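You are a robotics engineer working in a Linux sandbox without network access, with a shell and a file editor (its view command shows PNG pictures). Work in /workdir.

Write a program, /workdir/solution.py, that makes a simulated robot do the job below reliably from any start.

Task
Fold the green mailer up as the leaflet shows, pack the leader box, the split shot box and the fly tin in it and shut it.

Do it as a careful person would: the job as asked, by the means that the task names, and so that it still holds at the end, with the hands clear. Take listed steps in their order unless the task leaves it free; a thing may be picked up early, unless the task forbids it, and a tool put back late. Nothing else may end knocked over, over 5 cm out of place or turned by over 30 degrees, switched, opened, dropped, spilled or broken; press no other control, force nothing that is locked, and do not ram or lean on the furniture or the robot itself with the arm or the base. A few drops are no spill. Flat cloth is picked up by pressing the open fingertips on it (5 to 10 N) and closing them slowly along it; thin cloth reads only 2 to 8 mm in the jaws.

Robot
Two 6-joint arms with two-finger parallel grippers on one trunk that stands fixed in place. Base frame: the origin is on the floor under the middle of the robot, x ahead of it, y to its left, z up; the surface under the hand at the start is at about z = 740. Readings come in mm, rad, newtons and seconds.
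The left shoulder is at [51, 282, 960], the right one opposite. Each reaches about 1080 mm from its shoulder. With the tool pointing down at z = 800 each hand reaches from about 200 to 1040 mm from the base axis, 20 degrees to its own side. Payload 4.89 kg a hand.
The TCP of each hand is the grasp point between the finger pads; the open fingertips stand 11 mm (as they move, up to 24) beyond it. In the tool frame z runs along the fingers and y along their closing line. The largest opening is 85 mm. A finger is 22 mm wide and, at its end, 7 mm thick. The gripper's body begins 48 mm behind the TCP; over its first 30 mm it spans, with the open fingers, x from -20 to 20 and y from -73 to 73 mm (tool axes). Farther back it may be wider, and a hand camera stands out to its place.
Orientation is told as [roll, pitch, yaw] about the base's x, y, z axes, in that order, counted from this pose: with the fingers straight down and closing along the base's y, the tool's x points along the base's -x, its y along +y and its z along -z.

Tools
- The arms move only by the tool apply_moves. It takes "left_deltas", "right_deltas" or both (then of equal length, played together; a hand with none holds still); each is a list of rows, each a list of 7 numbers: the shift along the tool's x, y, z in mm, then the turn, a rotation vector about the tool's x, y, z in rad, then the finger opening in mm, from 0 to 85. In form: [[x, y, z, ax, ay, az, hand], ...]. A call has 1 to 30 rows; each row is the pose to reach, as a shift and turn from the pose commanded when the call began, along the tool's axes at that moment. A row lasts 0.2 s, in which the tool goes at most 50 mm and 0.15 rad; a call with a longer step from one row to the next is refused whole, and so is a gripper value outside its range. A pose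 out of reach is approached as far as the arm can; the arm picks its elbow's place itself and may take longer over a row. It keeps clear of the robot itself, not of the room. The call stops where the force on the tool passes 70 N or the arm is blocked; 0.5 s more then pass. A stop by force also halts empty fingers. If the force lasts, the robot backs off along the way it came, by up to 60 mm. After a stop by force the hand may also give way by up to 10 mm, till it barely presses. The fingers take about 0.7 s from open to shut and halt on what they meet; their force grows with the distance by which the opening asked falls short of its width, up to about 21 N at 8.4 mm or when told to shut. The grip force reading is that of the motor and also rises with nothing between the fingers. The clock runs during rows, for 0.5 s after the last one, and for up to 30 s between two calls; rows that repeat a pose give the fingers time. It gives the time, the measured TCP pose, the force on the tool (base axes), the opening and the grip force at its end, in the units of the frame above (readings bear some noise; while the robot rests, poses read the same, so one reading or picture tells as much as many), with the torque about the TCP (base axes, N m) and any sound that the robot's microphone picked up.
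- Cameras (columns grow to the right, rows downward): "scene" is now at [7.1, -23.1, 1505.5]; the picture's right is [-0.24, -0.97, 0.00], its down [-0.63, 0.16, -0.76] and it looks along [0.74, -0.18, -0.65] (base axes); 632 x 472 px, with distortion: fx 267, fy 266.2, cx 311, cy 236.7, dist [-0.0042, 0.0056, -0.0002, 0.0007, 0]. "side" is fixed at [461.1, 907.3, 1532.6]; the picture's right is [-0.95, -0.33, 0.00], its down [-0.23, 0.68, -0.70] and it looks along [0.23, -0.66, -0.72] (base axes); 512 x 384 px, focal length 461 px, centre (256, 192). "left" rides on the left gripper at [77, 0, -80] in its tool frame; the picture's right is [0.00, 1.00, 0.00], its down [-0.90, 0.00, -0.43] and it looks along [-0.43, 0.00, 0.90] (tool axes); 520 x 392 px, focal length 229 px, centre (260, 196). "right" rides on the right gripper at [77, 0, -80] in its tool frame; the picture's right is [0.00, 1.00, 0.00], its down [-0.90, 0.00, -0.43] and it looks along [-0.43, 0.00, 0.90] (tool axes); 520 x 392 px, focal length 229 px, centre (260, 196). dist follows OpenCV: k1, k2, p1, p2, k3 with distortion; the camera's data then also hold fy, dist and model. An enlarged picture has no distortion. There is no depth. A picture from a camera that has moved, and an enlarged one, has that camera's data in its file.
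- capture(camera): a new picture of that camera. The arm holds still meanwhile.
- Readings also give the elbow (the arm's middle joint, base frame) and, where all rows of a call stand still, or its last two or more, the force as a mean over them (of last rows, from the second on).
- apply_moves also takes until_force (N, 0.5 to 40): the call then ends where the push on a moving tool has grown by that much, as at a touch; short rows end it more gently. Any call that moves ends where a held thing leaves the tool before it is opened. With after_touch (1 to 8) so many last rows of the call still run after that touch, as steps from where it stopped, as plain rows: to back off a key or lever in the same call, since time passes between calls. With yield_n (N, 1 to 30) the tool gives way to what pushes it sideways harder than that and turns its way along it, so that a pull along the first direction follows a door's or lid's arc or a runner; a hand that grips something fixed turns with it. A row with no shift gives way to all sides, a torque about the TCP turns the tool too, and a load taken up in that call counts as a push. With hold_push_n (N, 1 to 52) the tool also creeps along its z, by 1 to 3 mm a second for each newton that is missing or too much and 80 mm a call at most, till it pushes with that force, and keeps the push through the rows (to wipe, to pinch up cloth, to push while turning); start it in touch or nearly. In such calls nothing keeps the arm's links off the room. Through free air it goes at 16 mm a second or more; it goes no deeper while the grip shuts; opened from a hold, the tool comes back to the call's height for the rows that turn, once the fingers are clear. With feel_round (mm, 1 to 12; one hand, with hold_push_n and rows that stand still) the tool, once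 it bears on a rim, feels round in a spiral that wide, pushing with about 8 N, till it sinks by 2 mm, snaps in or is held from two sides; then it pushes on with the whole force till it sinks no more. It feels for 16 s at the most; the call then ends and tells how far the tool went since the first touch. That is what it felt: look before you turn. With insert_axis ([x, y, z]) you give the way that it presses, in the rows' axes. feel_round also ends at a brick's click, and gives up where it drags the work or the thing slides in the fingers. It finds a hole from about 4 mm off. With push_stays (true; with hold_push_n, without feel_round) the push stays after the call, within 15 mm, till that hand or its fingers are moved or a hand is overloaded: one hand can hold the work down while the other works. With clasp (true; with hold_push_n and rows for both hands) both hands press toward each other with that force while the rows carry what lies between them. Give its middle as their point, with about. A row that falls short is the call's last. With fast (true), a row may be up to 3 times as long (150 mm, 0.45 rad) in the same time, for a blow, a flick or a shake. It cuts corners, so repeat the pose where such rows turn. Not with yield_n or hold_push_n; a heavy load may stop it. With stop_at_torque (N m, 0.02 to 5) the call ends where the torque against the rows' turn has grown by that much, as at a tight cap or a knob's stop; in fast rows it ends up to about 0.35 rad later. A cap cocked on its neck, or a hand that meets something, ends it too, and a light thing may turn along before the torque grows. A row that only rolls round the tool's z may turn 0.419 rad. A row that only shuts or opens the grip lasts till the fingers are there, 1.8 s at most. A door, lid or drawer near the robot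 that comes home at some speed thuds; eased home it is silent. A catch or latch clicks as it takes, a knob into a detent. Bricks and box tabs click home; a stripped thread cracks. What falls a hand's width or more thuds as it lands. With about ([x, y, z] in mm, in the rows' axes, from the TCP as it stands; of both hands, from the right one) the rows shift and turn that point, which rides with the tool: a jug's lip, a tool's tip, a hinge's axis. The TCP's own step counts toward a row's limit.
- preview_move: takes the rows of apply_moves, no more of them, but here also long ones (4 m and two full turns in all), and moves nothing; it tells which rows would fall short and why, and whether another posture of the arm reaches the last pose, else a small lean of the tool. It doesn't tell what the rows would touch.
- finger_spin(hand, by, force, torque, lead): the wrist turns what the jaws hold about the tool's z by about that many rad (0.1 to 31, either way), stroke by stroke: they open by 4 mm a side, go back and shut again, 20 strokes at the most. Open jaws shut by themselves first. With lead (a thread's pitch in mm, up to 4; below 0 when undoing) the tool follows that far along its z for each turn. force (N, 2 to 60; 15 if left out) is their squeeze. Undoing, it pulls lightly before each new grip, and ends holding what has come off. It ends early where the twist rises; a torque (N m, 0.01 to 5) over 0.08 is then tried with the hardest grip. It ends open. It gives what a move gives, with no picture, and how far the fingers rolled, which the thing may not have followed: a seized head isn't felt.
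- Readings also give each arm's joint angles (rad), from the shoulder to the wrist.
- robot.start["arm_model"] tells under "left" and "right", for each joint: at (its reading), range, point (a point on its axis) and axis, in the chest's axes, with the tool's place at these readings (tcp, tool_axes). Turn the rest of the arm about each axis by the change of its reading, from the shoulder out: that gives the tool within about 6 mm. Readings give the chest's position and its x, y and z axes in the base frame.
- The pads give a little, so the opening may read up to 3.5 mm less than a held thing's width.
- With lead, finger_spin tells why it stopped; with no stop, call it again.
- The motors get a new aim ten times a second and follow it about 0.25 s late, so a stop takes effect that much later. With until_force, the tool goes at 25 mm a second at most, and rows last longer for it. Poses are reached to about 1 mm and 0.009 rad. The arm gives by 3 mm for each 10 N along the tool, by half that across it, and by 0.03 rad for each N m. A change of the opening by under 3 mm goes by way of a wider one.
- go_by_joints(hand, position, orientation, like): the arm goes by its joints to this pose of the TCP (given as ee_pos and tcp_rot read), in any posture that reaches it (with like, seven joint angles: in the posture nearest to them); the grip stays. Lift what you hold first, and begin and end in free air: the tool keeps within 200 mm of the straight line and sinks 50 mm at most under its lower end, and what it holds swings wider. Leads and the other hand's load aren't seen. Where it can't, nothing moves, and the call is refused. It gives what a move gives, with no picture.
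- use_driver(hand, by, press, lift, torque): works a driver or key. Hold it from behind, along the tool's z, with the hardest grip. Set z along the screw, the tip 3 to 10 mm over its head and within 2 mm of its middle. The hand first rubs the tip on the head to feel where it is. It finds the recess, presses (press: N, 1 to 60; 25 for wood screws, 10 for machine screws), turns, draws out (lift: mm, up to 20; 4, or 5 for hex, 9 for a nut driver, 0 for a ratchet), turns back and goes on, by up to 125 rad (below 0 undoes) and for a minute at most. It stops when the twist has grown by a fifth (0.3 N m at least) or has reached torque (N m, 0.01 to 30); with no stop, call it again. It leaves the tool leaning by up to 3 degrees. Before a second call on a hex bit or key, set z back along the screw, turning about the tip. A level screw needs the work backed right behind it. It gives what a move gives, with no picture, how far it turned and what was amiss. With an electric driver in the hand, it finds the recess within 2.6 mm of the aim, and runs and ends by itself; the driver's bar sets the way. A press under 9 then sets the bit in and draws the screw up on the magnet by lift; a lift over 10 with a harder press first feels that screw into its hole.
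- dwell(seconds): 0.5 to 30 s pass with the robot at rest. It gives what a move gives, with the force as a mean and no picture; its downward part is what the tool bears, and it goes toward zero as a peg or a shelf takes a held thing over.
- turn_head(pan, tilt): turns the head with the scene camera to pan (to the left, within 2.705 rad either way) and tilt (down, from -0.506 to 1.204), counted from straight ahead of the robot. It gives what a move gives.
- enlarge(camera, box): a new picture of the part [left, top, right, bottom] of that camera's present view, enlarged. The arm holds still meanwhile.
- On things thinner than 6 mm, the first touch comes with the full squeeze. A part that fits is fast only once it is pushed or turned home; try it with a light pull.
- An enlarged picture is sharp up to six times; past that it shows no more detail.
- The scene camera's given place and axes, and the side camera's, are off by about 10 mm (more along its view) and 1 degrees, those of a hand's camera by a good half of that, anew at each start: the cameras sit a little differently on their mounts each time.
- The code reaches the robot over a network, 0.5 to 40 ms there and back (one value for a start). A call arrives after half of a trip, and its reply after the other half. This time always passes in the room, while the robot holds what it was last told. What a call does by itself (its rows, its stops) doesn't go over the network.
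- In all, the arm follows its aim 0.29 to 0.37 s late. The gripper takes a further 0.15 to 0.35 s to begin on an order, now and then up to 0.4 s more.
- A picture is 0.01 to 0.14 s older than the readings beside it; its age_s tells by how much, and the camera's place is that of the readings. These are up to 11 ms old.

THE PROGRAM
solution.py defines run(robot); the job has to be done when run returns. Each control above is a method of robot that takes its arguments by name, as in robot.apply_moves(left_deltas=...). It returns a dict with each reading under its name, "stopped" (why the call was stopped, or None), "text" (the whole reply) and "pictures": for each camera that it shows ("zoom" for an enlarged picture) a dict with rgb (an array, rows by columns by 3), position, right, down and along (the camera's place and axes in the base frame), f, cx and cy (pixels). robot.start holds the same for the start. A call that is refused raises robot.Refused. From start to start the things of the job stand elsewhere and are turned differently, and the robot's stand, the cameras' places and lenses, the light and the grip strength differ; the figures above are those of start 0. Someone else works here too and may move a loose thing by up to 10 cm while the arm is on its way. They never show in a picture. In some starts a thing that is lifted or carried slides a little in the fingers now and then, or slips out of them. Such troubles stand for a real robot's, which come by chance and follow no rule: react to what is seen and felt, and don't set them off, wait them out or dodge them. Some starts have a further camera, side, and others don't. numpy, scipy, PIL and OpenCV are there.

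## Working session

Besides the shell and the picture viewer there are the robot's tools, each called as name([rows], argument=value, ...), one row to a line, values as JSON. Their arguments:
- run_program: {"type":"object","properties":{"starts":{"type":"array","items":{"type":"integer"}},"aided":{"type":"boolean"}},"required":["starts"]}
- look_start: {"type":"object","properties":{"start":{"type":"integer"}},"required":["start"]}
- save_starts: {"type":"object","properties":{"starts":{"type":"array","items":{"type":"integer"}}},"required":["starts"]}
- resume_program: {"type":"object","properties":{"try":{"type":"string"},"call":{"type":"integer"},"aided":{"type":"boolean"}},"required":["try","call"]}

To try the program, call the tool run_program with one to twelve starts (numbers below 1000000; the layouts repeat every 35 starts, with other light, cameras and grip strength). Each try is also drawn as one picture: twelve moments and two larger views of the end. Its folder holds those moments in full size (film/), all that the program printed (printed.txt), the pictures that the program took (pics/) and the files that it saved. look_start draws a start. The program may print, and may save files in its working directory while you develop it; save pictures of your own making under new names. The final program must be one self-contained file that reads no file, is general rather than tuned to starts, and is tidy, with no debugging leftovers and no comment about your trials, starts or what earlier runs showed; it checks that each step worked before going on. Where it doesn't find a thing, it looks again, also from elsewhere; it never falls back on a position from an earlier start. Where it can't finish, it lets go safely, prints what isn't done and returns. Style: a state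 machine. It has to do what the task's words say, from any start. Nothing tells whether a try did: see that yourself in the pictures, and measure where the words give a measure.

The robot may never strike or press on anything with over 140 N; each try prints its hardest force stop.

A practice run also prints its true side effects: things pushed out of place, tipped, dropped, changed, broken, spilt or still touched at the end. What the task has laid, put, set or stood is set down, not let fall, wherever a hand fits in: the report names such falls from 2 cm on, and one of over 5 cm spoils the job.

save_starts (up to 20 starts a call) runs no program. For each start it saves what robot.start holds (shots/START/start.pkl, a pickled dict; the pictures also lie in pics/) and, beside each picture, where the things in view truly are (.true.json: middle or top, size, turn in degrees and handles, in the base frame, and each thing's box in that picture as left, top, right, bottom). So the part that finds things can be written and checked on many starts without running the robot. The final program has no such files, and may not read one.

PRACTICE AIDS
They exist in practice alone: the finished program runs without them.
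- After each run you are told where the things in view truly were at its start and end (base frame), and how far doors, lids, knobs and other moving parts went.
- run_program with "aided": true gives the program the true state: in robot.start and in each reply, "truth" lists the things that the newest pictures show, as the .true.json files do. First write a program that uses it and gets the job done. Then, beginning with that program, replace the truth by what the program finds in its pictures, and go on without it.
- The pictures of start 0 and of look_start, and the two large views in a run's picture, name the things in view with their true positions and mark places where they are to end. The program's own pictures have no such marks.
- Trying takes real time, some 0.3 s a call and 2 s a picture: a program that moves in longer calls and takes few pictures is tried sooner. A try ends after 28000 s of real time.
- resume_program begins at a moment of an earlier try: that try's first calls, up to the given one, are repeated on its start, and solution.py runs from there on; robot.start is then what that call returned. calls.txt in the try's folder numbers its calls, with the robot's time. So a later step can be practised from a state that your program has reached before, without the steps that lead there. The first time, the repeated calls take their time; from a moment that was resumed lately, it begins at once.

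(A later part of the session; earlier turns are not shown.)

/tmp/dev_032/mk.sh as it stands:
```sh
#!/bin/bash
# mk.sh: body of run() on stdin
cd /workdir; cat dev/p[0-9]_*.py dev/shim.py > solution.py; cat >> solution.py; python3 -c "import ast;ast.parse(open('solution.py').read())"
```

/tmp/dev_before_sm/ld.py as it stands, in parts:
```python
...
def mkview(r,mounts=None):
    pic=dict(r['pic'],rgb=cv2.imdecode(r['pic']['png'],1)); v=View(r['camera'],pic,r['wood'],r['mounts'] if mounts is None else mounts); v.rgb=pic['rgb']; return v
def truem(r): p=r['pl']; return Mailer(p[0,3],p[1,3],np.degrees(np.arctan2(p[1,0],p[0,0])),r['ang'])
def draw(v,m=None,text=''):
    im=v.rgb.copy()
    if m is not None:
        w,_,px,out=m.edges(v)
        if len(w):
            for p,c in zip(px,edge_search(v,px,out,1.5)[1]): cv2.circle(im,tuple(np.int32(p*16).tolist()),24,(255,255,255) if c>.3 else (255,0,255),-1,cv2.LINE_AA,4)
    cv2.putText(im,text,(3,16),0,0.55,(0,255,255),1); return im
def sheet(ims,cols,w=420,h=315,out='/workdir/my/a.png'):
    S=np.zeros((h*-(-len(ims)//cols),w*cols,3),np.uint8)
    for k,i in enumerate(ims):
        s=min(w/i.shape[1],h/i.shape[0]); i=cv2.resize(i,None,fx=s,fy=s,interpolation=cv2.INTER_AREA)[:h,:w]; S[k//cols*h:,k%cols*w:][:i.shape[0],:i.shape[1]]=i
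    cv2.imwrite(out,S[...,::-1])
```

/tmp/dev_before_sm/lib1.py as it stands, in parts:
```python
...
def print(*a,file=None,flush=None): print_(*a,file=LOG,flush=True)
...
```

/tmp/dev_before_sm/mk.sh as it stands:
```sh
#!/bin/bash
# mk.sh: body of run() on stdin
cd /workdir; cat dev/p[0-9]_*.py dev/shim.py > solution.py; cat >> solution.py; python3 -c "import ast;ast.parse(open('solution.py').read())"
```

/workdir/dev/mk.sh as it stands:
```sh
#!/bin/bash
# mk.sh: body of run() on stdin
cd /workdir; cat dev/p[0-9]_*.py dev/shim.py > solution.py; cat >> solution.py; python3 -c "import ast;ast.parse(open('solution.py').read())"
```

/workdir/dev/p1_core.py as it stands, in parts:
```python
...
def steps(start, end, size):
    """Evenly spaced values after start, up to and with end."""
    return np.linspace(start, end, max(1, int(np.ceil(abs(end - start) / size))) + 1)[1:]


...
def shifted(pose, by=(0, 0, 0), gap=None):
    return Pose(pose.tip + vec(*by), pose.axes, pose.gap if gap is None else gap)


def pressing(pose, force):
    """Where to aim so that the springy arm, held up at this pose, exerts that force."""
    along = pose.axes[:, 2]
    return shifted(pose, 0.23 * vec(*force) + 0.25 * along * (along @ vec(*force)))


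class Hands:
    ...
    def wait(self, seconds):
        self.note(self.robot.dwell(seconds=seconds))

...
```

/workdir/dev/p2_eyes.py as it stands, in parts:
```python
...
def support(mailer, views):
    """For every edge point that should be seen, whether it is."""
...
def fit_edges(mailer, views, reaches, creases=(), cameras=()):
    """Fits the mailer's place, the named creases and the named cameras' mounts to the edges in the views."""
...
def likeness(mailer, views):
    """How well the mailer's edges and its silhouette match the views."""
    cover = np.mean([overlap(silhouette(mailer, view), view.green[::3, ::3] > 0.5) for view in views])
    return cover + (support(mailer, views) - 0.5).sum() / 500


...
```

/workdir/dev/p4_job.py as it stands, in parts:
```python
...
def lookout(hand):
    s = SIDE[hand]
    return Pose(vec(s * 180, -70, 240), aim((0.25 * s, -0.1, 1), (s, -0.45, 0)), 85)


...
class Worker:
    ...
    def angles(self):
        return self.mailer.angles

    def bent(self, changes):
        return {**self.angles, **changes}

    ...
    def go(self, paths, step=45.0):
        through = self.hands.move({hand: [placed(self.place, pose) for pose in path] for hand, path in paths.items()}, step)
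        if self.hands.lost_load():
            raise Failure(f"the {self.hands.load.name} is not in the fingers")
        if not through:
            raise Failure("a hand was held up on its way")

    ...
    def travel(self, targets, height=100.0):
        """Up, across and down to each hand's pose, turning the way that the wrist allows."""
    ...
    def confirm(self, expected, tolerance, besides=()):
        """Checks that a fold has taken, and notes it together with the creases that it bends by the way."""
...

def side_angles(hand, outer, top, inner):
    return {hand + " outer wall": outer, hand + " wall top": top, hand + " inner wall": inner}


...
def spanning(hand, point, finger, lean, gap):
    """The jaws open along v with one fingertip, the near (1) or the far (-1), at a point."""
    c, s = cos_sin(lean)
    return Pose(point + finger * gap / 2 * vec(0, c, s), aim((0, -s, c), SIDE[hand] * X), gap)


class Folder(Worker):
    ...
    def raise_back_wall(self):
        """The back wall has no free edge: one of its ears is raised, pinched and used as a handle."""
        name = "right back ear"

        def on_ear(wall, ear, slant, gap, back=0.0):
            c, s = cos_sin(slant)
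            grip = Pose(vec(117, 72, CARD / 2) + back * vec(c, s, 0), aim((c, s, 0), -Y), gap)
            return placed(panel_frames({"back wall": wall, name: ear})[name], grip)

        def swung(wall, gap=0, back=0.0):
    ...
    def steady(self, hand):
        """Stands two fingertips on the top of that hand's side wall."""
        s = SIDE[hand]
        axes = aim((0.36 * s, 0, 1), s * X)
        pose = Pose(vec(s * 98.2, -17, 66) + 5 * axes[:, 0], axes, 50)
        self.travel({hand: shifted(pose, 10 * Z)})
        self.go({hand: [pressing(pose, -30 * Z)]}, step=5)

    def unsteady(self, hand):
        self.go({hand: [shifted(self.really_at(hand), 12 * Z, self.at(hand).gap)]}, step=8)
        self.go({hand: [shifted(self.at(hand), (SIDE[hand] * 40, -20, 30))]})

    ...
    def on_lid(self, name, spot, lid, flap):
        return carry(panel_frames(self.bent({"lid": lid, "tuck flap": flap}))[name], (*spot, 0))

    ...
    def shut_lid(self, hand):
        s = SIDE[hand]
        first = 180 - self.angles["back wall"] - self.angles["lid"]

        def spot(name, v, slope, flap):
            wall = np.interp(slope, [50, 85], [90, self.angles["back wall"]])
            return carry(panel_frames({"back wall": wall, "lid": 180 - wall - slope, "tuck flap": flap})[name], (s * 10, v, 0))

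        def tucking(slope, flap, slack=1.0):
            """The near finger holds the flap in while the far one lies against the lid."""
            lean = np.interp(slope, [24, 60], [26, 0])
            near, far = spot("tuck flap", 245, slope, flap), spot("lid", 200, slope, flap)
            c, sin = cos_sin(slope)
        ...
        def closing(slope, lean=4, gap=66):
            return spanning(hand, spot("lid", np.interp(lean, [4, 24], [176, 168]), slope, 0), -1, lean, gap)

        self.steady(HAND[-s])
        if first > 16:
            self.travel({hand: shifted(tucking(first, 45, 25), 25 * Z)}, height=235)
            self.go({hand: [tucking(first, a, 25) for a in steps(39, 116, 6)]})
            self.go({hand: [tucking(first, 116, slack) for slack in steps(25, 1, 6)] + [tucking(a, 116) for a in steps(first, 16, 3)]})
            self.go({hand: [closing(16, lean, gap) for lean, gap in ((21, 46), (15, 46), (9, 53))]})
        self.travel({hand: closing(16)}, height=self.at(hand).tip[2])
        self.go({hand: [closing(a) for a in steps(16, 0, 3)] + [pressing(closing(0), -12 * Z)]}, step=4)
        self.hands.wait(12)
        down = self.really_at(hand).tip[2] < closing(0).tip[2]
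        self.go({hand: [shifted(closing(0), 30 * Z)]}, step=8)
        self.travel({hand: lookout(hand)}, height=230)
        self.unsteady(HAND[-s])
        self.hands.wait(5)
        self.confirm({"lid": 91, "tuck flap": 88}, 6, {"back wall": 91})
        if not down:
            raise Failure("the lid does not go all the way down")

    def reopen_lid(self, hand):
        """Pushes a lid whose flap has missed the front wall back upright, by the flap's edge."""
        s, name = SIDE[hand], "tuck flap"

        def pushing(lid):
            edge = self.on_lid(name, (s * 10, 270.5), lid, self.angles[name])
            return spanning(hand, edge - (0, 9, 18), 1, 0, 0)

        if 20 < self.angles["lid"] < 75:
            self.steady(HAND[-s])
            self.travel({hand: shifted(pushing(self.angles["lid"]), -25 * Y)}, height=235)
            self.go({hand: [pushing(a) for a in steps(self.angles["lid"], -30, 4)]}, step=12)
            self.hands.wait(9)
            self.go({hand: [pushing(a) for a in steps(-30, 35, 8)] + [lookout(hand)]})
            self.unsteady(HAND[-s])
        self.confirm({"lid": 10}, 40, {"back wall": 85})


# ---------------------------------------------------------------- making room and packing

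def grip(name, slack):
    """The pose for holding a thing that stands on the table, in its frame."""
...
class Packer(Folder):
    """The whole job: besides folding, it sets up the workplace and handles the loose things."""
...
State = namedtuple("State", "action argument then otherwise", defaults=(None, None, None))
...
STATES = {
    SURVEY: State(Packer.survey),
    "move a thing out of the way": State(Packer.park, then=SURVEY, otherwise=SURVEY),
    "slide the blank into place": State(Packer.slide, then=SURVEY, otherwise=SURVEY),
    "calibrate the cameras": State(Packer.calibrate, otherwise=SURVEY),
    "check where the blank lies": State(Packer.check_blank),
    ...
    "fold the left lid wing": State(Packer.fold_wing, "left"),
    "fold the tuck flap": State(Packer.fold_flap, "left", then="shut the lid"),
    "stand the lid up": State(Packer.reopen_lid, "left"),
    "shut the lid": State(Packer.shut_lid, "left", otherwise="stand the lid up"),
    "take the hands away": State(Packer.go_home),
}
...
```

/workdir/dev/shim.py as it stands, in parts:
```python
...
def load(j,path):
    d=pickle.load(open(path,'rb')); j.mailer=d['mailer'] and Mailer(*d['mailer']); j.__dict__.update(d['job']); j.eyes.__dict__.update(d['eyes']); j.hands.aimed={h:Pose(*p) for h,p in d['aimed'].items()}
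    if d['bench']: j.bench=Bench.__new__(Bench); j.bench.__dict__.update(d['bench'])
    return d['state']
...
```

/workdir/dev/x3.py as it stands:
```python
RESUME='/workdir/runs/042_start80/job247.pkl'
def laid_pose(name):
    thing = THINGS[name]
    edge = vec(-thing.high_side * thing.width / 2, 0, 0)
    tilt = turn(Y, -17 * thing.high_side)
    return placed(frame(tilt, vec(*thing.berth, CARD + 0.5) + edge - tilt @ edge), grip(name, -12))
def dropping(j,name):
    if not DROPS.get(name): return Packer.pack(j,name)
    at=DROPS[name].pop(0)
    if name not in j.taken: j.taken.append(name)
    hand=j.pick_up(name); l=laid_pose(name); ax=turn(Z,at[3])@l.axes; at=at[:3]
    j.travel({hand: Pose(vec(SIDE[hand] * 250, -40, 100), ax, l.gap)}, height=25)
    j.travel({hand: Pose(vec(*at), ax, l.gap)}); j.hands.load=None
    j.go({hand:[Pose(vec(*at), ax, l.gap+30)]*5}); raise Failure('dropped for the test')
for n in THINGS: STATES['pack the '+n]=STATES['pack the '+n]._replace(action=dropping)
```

```bash
cd /workdir && cat dev/chk.py; cat > dev/e7.py <<'E'
import sys; sys.path.insert(0,'/workdir/dev')
from ld import *
np.set_printoptions(precision=3)
for d in sorted(glob.glob('/workdir/runs/047*')+glob.glob('/workdir/runs/042*'))[::-1]:
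    R=[r for r in (pickle.load(open(f,'rb')) for f in sorted(glob.glob(d+'/v*.pkl'))[-3:])]
    V=[mkview(r) for r in R]; t=truem(R[-1]); out=[]
    def refit(m): return fit_edges(fit_edges(m, V, (12, 8)), V, (8, 5, 3, 2), list(m.angles))
    for lid,T in((91,88),(83,47),(70,55),(51,54),(51,88),(40,60)):
        m=t.bent({'lid':lid,'tuck flap':T}); k=refit(m); out.append(f"{lid},{T}: {likeness(m,V):.2f}>{likeness(k,V):.2f}({k.angles['lid']:.0f},{k.angles['tuck flap']:.0f}) s{support(k,V).mean():.2f}")
    print(d[-11:],' | '.join(out))
    if '047' in d: sheet([draw(v,refit(t.bent({'lid':91,'tuck flap':88}))) for v in V]+[draw(v,t) for v in V],3)
E
python3 dev/e7.py
```

```text
"""dry run of Job stages with a fake robot; reports how near the gripper comes to panels"""
import glob,numpy as np
exec(''.join(open(f).read() for f in sorted(glob.glob('/workdir/dev/p[0-9]_*.py'))))
np.set_printoptions(precision=0,suppress=True)
def body_points(gap):
    g=gap/2; L=tip_length(gap); P=[]
    def line(*pts):
        for a,b in zip(pts,pts[1:]): P.append(np.linspace(a,b,14))
    for x in (0,13): line((x,g+32,51),(x,63+g*.24,L+66),(x,63+g*.24,L+80),(x,40,L+92))
    line((19,g+7,42),(19,13,L+76))
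    for h in np.arange(L+70,260,6): P.append(np.array([(37*np.cos(t),40*np.sin(t),h) for t in np.linspace(0,1.57,8)]))
    P=np.vstack(P); P=np.vstack([P*(i,j,-1) for i in(-1,1) for j in(-1,1)])
    box=lambda x,y,h:np.array(np.meshgrid(np.linspace(*x,6),np.linspace(*y,6),-np.linspace(*h,8))).reshape(3,-1).T
    return np.vstack([P,box((65,95),(-21,21),(L+84,L+125)),box((-55,-32),(-18,18),(L+84,L+125))])
def clearance(pose,angles,skip=()):
    out={}; F=panel_frames(angles)
    for part,pts in (('f',finger_points(pose.gap)),('b',body_points(pose.gap))):
        W=pose.tip+pts@pose.axes.T
        if part=='b': out['table/b']=W[:,2].min()
        for n,p in PANELS.items():
            if n in skip and part=='f': continue
            q=carry(np.linalg.inv(F[n]),W); q=q[abs(q[:,2]-1.5)<25]
            if not len(q): continue
            a=p.outline; d=np.roll(a,-1,0)-a; t=np.clip(((q[:,None,:2]-a)*d).sum(2)/(d*d).sum(1),0,1)
            e=np.linalg.norm(q[:,None,:2]-a-t[...,None]*d,axis=2).min(1)*~within(a,q)
            out[n+'/'+part]=np.hypot(e,np.maximum(abs(q[:,2]-1.5)-1.5,0)).min()
    return out
def hands_apart(a,b):
    from scipy.spatial import cKDTree
    A,B=(p.tip+np.vstack([finger_points(p.gap),body_points(p.gap)])@p.axes.T for p in (a,b))
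    return cKDTree(A).query(B)[0].min()
class Dry(Packer):
    place=angles=None
    def __init__(s,angles,lim=7):
        s.place=np.eye(4); s.angles=dict(angles); s.hands=Hands.__new__(Hands); s.hands.aimed={h:lookout(h) for h in HANDS}; s.hands.wait=lambda t:None; s.skip=('base',); s.n=0; s.lim=lim
    def snap(s,*a,**k): pass
    def view(s,*a,**k): pass
    def really_at(s,h): return s.at(h)
    def rub_up(s,*a): pass
    def go(s,paths,step=45,spin=.14):
        rows=s.hands.interpolate(paths,8,.14); s.n+=1; worst={}
        for i in range(len(next(iter(rows.values())))):
            for h in rows:
                s.hands.aimed[h]=rows[h][i]
                for k,d in clearance(rows[h][i],s.angles,s.skip).items(): worst[h[0]+':'+k]=min(worst.get(h[0]+':'+k,99),d)
            worst['hands']=min(worst.get('hands',99),hands_apart(*s.hands.aimed.values())-10)
        w={k:round(d) for k,d in worst.items() if d<s.lim}
        if w: print(' go',s.n,w)
        return True
def arm_points(hand,pose):
    """world pose -> wrist3 centre, wrist2 centre, forearm end, elbow, shoulder; reach margin"""
    s=SIDE[hand]; z=pose.axes[:,2]; W=pose.tip-(tip_length(pose.gap)+242)*z; S=vec(60,-s*420,960)
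    d=(W-S)[:2]; a=np.arctan2(d[1],d[0])-s*np.arcsin(127/np.linalg.norm(d)); fwd=vec(np.cos(a),np.sin(a),0); left=np.cross(Z,fwd)
    a5=unit(np.cross(z,left)); V=W-100*a5; E=V-s*127*left
    r=np.linalg.norm(E-S); e=(E-S)/r; x=(425**2-392**2+r*r)/(2*r); h=np.sqrt(max(0,425**2-x*x)); K=S+x*e+h*np.cross(e,left)
    roll=np.degrees(np.arctan2(-pose.axes[:,0]@np.cross(z,a5),-pose.axes[:,0]@a5))
    return dict(W=W,V=V,E=E,K=K,S=S,margin=817-r,roll=roll,sing=np.degrees(np.arccos(abs(z@left))),a5=a5,left=left)
def arm_caps(hand,pose):
    A=arm_points(hand,pose); z=pose.axes[:,2]; s=SIDE[hand]
    segs=[(A['W']-50*z,A['W']+100*z),(A['V']-50*A['a5'],A['W']),(A['E']-s*50*A['left'],A['V']),(A['E'],A['K'])]
    return np.vstack([np.linspace(a,b,12) for a,b in segs]),A
_go=Dry.go
def go2(s,paths,step=45,spin=.14):
    rows=s.hands.interpolate(paths,15,.14); cur=dict(s.hands.aimed); w={}; P=getattr(s,'world',table_frame(700,-60,-90))
    for i in range(len(next(iter(rows.values())))):
        cur.update({h:rows[h][i] for h in rows}); C={h:arm_caps(h,placed(P,cur[h])) for h in HANDS}
        for h in rows:
            pts,A=C[h]
            for k,v,lim in (('wall',pts[:,1].min()-P[1,3]+535,0),('armz',pts[:,2].min()-740-45,25),('reach',A['margin'],15),('roll',175-abs(A['roll']),10),('sing',A['sing'],20)):
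                if v<lim: w[h[0]+':'+k]=min(w.get(h[0]+':'+k,999),round(v))
        d=np.linalg.norm(C['left'][0][:,None]-C['right'][0],axis=2).min()-90
        if d<25: w['arms']=min(w.get('arms',999),round(d))
    _go(s,paths,step,spin)
    if w: print(' go',s.n,'ARM',w)
Dry.go=go2
047_start80 91,88: 0.95>0.98(91,88) s0.82 | 83,47: 0.77>0.83(83,48) s0.63 | 70,55: 0.86>0.90(75,52) s0.68 | 51,54: 1.08>1.11(49,55) s0.88 | 51,88: 0.92>0.95(46,84) s0.71 | 40,60: 0.87>0.93(45,65) s0.70
042_start89 91,88: 1.03>1.04(91,88) s0.88 | 83,47: 0.83>0.88(82,47) s0.72 | 70,55: 0.83>0.87(76,57) s0.70 | 51,54: 0.75>0.82(55,58) s0.68 | 51,88: 0.86>0.87(56,85) s0.72 | 40,60: 0.72>0.77(46,59) s0.61
042_start87 91,88: 0.97>1.06(91,88) s0.89 | 83,47: 0.81>0.85(84,47) s0.68 | 70,55: 0.78>0.86(71,55) s0.68 | 51,54: 0.68>0.82(53,57) s0.66 | 51,88: 0.79>0.89(57,84) s0.73 | 40,60: 0.67>0.87(48,59) s0.71
042_start84 91,88: 1.03>1.04(91,88) s0.91 | 83,47: 0.81>0.83(84,47) s0.70 | 70,55: 0.82>0.85(77,55) s0.70 | 51,54: 0.74>0.83(53,59) s0.72 | 51,88: 0.85>0.87(56,85) s0.74 | 40,60: 0.73>0.83(49,63) s0.70
042_start80 91,88: 1.04>1.06(91,88) s0.88 | 83,47: 0.82>0.86(84,46) s0.70 | 70,55: 0.82>0.87(76,56) s0.70 | 51,54: 0.78>0.83(52,55) s0.68 | 51,88: 0.86>0.90(56,85) s0.76 | 40,60: 0.81>0.87(46,62) s0.75
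042_start79 91,88: 1.02>1.00(91,88) s0.82 | 83,47: 0.80>0.82(84,47) s0.67 | 70,55: 0.81>0.84(71,55) s0.68 | 51,54: 0.73>0.78(55,59) s0.63 | 51,88: 0.85>0.94(63,90) s0.79 | 40,60: 0.72>0.80(53,69) s0.65
042_start77 91,88: 1.00>0.99(91,88) s0.84 | 83,47: 0.80>0.83(81,47) s0.70 | 70,55: 0.81>0.84(79,55) s0.70 | 51,54: 0.73>0.81(53,61) s0.71 | 51,88: 0.84>0.85(58,86) s0.73 | 40,60: 0.71>0.73(45,61) s0.60
042_start75 91,88: 1.01>1.05(91,88) s0.92 | 83,47: 0.80>0.83(84,47) s0.67 | 70,55: 0.80>0.87(77,55) s0.71 | 51,54: 0.72>0.83(49,58) s0.69 | 51,88: 0.83>0.86(57,85) s0.73 | 40,60: 0.70>0.86(53,71) s0.75
042_start73 91,88: 1.02>1.02(84,77) s0.82 | 83,47: 0.80>0.88(80,47) s0.74 | 70,55: 0.82>0.87(70,55) s0.71 | 51,54: 0.74>0.84(53,57) s0.70 | 51,88: 0.85>0.99(63,91) s0.86 | 40,60: 0.72>0.88(45,59) s0.73
042_start37 91,88: 1.02>1.04(91,88) s0.89 | 83,47: 0.81>0.86(79,47) s0.70 | 70,55: 0.82>0.84(71,55) s0.68 | 51,54: 0.74>0.81(53,57) s0.67 | 51,88: 0.83>0.86(52,88) s0.75 | 40,60: 0.72>0.86(45,59) s0.71
42_start102 91,88: 1.03>1.06(91,88) s0.92 | 83,47: 0.82>0.85(84,47) s0.70 | 70,55: 0.82>0.85(70,55) s0.68 | 51,54: 0.75>0.83(52,56) s0.68 | 51,88: 0.84>0.86(55,82) s0.70 | 40,60: 0.73>0.87(49,66) s0.75
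```

```bash
cd /workdir && python3 - <<'E'
p='dev/p4_job.py'; s=open(p).read()
s=s.replace('''        self.hands.wait(5)
        self.confirm({"lid": 91''','''        self.hands.wait(5)
        self.mailer = self.mailer.bent(LID_SPRUNG_BACK)
        self.confirm({"lid": 91''')
s=s.replace('''def side_angles(''','''LID_SPRUNG_BACK = {"back wall": 91, "lid": 51, "tuck flap": 55}


def side_angles(''')
s=s.replace("[pressing(closing(0), -12 * Z)]}, step=4)","[pressing(closing(0), -force * Z)]}, step=4)")
s=s.replace('''        first = 180 - self.angles["back wall"] - self.angles["lid"]
''','''        first = 180 - self.angles["back wall"] - self.angles["lid"]
        force = 12 if first > 16 else 25
''')
open(p,'w').write(s)
E
cat > dev/x4.py <<'E'
RESUME='/workdir/runs/042_start80/job247.pkl'
ONCE=[1]
def missing(j,hand):
    if not ONCE: return Packer.shut_lid(j,hand)
    ONCE.pop(); j.steady('right')
    def P(a): return spanning(hand,j.on_lid('lid',(-10,195),a,0),-1,-10,0)
    j.travel({hand:shifted(P(0),(0,25,0))},height=235); j.go({hand:[shifted(P(a),(0,7,0)) for a in steps(0,88,4)]},step=8); j.hands.wait(12)
    j.travel({hand:lookout(hand)},height=230); j.unsteady('right'); j.hands.wait(5); j.mailer = j.mailer.bent(LID_SPRUNG_BACK)
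    j.confirm({"lid": 91, "tuck flap": 88}, 6, {"back wall": 91})
STATES['shut the lid']=STATES['shut the lid']._replace(action=missing)
E
dev/mk.sh < dev/x4.py
```

```text
(no output)
```

resume_program(try="042_start80", call=247, aided=true)

```text
start 80: the program ran to its end; ended at 930 s after 160 calls; force stops 0; side effects: none; picture: runs/048_start80/film.png
truly, at the start (base frame, mm): green mailer middle [653.0, -237.0, 741.0], turned -43.0 degrees; leader box middle [485.0, -360.0, 748.0], turned 27.0 degrees; green mailer inside top [656.0, -234.0, 743.0], turned -43.0 degrees; split shot box middle [600.0, -468.0, 748.0], turned 31.0 degrees; fly tin middle [537.0, 67.0, 749.0], turned 178.0 degrees; green mailer left lid wing middle [683.0, -41.0, 741.0], turned to 0.0 degrees (shut 90.0, open 0.0); green mailer left back ear middle [621.0, -97.0, 741.0], turned to 0.0 degrees (shut 90.0, open 0.0); green mailer lid middle [764.0, -115.0, 741.0], turned to -0.0 degrees (shut 90.0, open 0.0); green mailer left wall top middle [531.0, -125.0, 741.0], turned to -0.0 degrees (shut 90.0, open 0.0); green mailer left inner wall middle [506.0, -102.0, 741.0], turned to -0.0 degrees (shut 90.0, open 0.0); green mailer left outer wall middle [557.0, -149.0, 741.0], turned to -0.0 degrees (shut 90.0, open 0.0); green mailer tuck flap middle [817.0, -58.0, 741.0], turned to -0.0 degrees (shut 90.0, open 0.0); green mailer back wall middle [709.0, -175.0, 741.0], turned to -0.0 degrees (shut 90.0, open 0.0); green mailer left front ear middle [511.0, -217.0, 741.0], turned to -0.0 degrees (shut 90.0, open 0.0); green mailer right lid wing middle [845.0, -190.0, 741.0], turned to 0.0 degrees (shut 90.0, open 0.0); green mailer right back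 ear middle [795.0, -256.0, 741.0], turned to 0.0 degrees (shut 90.0, open 0.0)
truly, at the end (base frame, mm): green mailer middle [568.0, -1.0, 741.0], turned -88.0 degrees; leader box middle [571.0, -48.0, 751.0], turned 3.0 degrees; green mailer inside top [572.0, 0.0, 743.0], turned -88.0 degrees; split shot box middle [560.0, -1.0, 751.0], turned 2.0 degrees; fly tin middle [584.0, 50.0, 752.0], turned 172.0 degrees; green mailer left wall top middle [565.0, 95.0, 805.0], turned to 90.3 degrees (shut 90.0, open 0.0); green mailer right wall top middle [572.0, -96.0, 804.0], turned to 92.3 degrees (shut 90.0, open 0.0)
truly, parts that move: green mailer left lid wing turns from 90 (shut) to 0 (open) degrees: 0 at the start, -1.5 to 158.2 on the way, 92.8 at the end; green mailer left back ear turns from 90 (shut) to 0 (open) degrees: 0 at the start, 0 to 90 on the way, 89.4 at the end; green mailer lid turns from 90 (shut) to 0 (open) degrees: -0 at the start, -2.7 to 95.1 on the way, 95 at the end; green mailer left wall top turns from 90 (shut) to 0 (open) degrees: -0 at the start, -0 to 93.1 on the way, 90.3 at the end; green mailer left inner wall turns from 90 (shut) to 0 (open) degrees: -0 at the start, -0 to 89 on the way, 89 at the end; green mailer left outer wall turns from 90 (shut) to 0 (open) degrees: -0 at the start, -0 to 90.4 on the way, 89.5 at the end; green mailer tuck flap turns from 90 (shut) to 0 (open) degrees: -0 at the start, -0.4 to 114.4 on the way, 84.1 at the end; green mailer back wall turns from 90 (shut) to 0 (open) degrees: -0 at the start, -0 to 91.2 on the way, 87.5 at the end
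Could not shut the lid: the lid stays at 48 degrees.
The mailer is folded, packed and shut.
```

```bash
cd /workdir; d=$(ls -d runs/048*); sed -n '/== shut the lid/,$p' $d/log.txt | cut -c1-140 | grep -v "g[0-9]* | *$" 
```

```text
== shut the lid call 355
 357 t802 R(99,-15,64.0)g53 fR(1,-3,29) | 
 358 t805 L(-12,80,145.6)g0 | M=(566,-2,-88,0)
 359 t811 L(-11,-21,74.3)g0 fL(-2,-2,6) | T=52 lid=82 lwt=91
 360 t823 | T=50
 361 t827 L(-179,-72,241.3)g85 | B=91 T=53 lid=50
 362 t828 R(100,-16,69.6)g50 |  stopped in row 4 (right hand): HELD
 365 t837 | 
 366 t839 L(-181,-72,239.7)g85 R(180,-70,239.6)g85 | liw=88
>>  saw 0.90 [566.  -1. -88.] [-0.7  0.3  0.3] B=93 lid=48 T=54 rlw=98
>> FAIL shut the lid : the lid stays at 48 degrees
>>  saw 0.88 [566.  -1. -88.] [-0.5  0.5  0.3]
== stand the lid up call 374
 376 t848 R(100,-15,63.9)g54 fR(0,-4,30) | 
 378 t856 L(-11,59,186.6)g0 | T=62 lid=40
 379 t865 | 
 381 t871 R(101,-16,69.5)g50 |  stopped in row 4 (right hand): HELD
>>  saw 0.88 [568.  -0. -88.] [-1.1  1.9 -0.1] lid=39 T=61
== shut the lid call 387
 389 t881 R(99,-14,64.3)g54 fR(2,-4,30) | 
 391 t886 L(-12,1,117.7)g62 fL(0,-3,2) | T=98 lea=(47,1,11,3,0) lid=51
 392 t890 L(-12,-21,73.3)g46 fL(1,-3,2) | M=(568,-1,-88,0) lid=80
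 393 t892 L(-12,-32,79.5)g53 | T=94 lid=78
 395 t897 L(-11,-43,60.2)g67 fL(2,-0,4) | T=84 lid=95
 396 t910 | 
 398 t914 L(-181,-72,240.8)g85 | B=88
 399 t915 R(100,-16,70.3)g50 |  stopped in row 4 (right hand): HELD
 402 t924 | 
>>  saw 0.91 [568.  -0. -88.] [-0.4 -0.5  0.1] B=86 lid=89/95 T=88
== take the hands away call 406
>> END 930.1
```

```bash
cd /workdir && python3 - <<'E'
p='dev/p4_job.py'; s=open(p).read()
a=s.index("\n    def reopen_lid(self"); b=s.index("\n\n# ---------------------------------------------------------------- making room")
s=s[:a]+s[b:]
s=s.replace('''    "fold the tuck flap": State(Packer.fold_flap, "left", then="shut the lid"),
    "stand the lid up": State(Packer.reopen_lid, "left"),
    "shut the lid": State(Packer.shut_lid, "left", otherwise="stand the lid up"),
''','''    "fold the tuck flap": State(Packer.fold_flap, "left"),
    "shut the lid": State(Packer.shut_lid, "left"),
''')
open(p,'w').write(s)
E
dev/mk.sh < dev/x4.py
```

```text
(no output)
```

resume_program(try="042_start80", call=247, aided=true)

```text
start 80: the program ran to its end; ended at 929 s after 169 calls; force stops 0; side effects: none; picture: runs/049_start80/film.png
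truly, at the start (base frame, mm): green mailer middle [653.0, -237.0, 741.0], turned -43.0 degrees; leader box middle [485.0, -360.0, 748.0], turned 27.0 degrees; green mailer inside top [656.0, -234.0, 743.0], turned -43.0 degrees; split shot box middle [600.0, -468.0, 748.0], turned 31.0 degrees; fly tin middle [537.0, 67.0, 749.0], turned 178.0 degrees; green mailer left lid wing middle [683.0, -41.0, 741.0], turned to 0.0 degrees (shut 90.0, open 0.0); green mailer left back ear middle [621.0, -97.0, 741.0], turned to 0.0 degrees (shut 90.0, open 0.0); green mailer lid middle [764.0, -115.0, 741.0], turned to -0.0 degrees (shut 90.0, open 0.0); green mailer left wall top middle [531.0, -125.0, 741.0], turned to -0.0 degrees (shut 90.0, open 0.0); green mailer left inner wall middle [506.0, -102.0, 741.0], turned to -0.0 degrees (shut 90.0, open 0.0); green mailer left outer wall middle [557.0, -149.0, 741.0], turned to -0.0 degrees (shut 90.0, open 0.0); green mailer tuck flap middle [817.0, -58.0, 741.0], turned to -0.0 degrees (shut 90.0, open 0.0); green mailer back wall middle [709.0, -175.0, 741.0], turned to -0.0 degrees (shut 90.0, open 0.0); green mailer left front ear middle [511.0, -217.0, 741.0], turned to -0.0 degrees (shut 90.0, open 0.0); green mailer right lid wing middle [845.0, -190.0, 741.0], turned to 0.0 degrees (shut 90.0, open 0.0); green mailer right back ear middle [795.0, -256.0, 741.0], turned to 0.0 degrees (shut 90.0, open 0.0)
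truly, at the end (base frame, mm): green mailer middle [567.0, -1.0, 741.0], turned -88.0 degrees; leader box middle [571.0, -49.0, 751.0], turned 3.0 degrees; green mailer inside top [571.0, -1.0, 743.0], turned -88.0 degrees; split shot box middle [558.0, -1.0, 751.0], turned 2.0 degrees; fly tin middle [584.0, 49.0, 752.0], turned 172.0 degrees; green mailer right wall top middle [571.0, -96.0, 804.0], turned to 92.4 degrees (shut 90.0, open 0.0); green mailer left wall top middle [564.0, 94.0, 804.0], turned to 90.5 degrees (shut 90.0, open 0.0)
truly, parts that move: green mailer left lid wing turns from 90 (shut) to 0 (open) degrees: 0 at the start, -0.7 to 162 on the way, 95 at the end; green mailer left back ear turns from 90 (shut) to 0 (open) degrees: 0 at the start, 0 to 90.3 on the way, 89.4 at the end; green mailer lid turns from 90 (shut) to 0 (open) degrees: -0 at the start, -3 to 95.3 on the way, 95.1 at the end; green mailer left wall top turns from 90 (shut) to 0 (open) degrees: -0 at the start, -0 to 93.1 on the way, 90.5 at the end; green mailer left inner wall turns from 90 (shut) to 0 (open) degrees: -0 at the start, -0 to 88.9 on the way, 88.9 at the end; green mailer left outer wall turns from 90 (shut) to 0 (open) degrees: -0 at the start, -0 to 90.4 on the way, 89.5 at the end; green mailer tuck flap turns from 90 (shut) to 0 (open) degrees: -0 at the start, -0.4 to 113.1 on the way, 83.9 at the end; green mailer back wall turns from 90 (shut) to 0 (open) degrees: -0 at the start, -0 to 91.2 on the way, 87.4 at the end
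Could not pack the split shot box: the split shot box is not in the fingers.
Could not shut the lid: the lid stays at 50 degrees.
The mailer is folded, packed and shut.
```

```bash
cd /workdir; d=$(ls -d runs/049*); sed -n '/FAIL shut the lid/,$p' $d/log.txt | cut -c1-140 | grep -v "g[0-9]* | *$"; echo | dev/mk.sh
```

```text
>> FAIL shut the lid : the lid stays at 50 degrees
>>  saw 0.88 [567.  -1. -88.] [-0.2  0.4  0. ]
== shut the lid call 396
 398 t880 R(101,-16,63.9)g54 fR(1,-3,28) | 
 400 t886 L(-10,-6,104.7)g63 fL(-1,-3,2) | T=100 lid=60 lwt=91
 401 t890 L(-11,-21,73.1)g47 fL(1,-2,4) | lid=79
 402 t892 L(-10,-33,78.2)g53 | T=94
 404 t896 L(-10,-44,60.1)g67 fL(-1,0,7) | T=84 lid=95
 405 t908 | 
 407 t913 L(-180,-71,239.7)g85 | B=87
 408 t914 R(101,-17,68.1)g50 |  stopped in row 4 (right hand): HELD
 411 t922 | 
>>  saw 0.91 [567.  -0. -88.] [-0.9 -0.2 -0. ] B=86 lid=88/95 T=88/84
== take the hands away call 415
>> END 928.7
```

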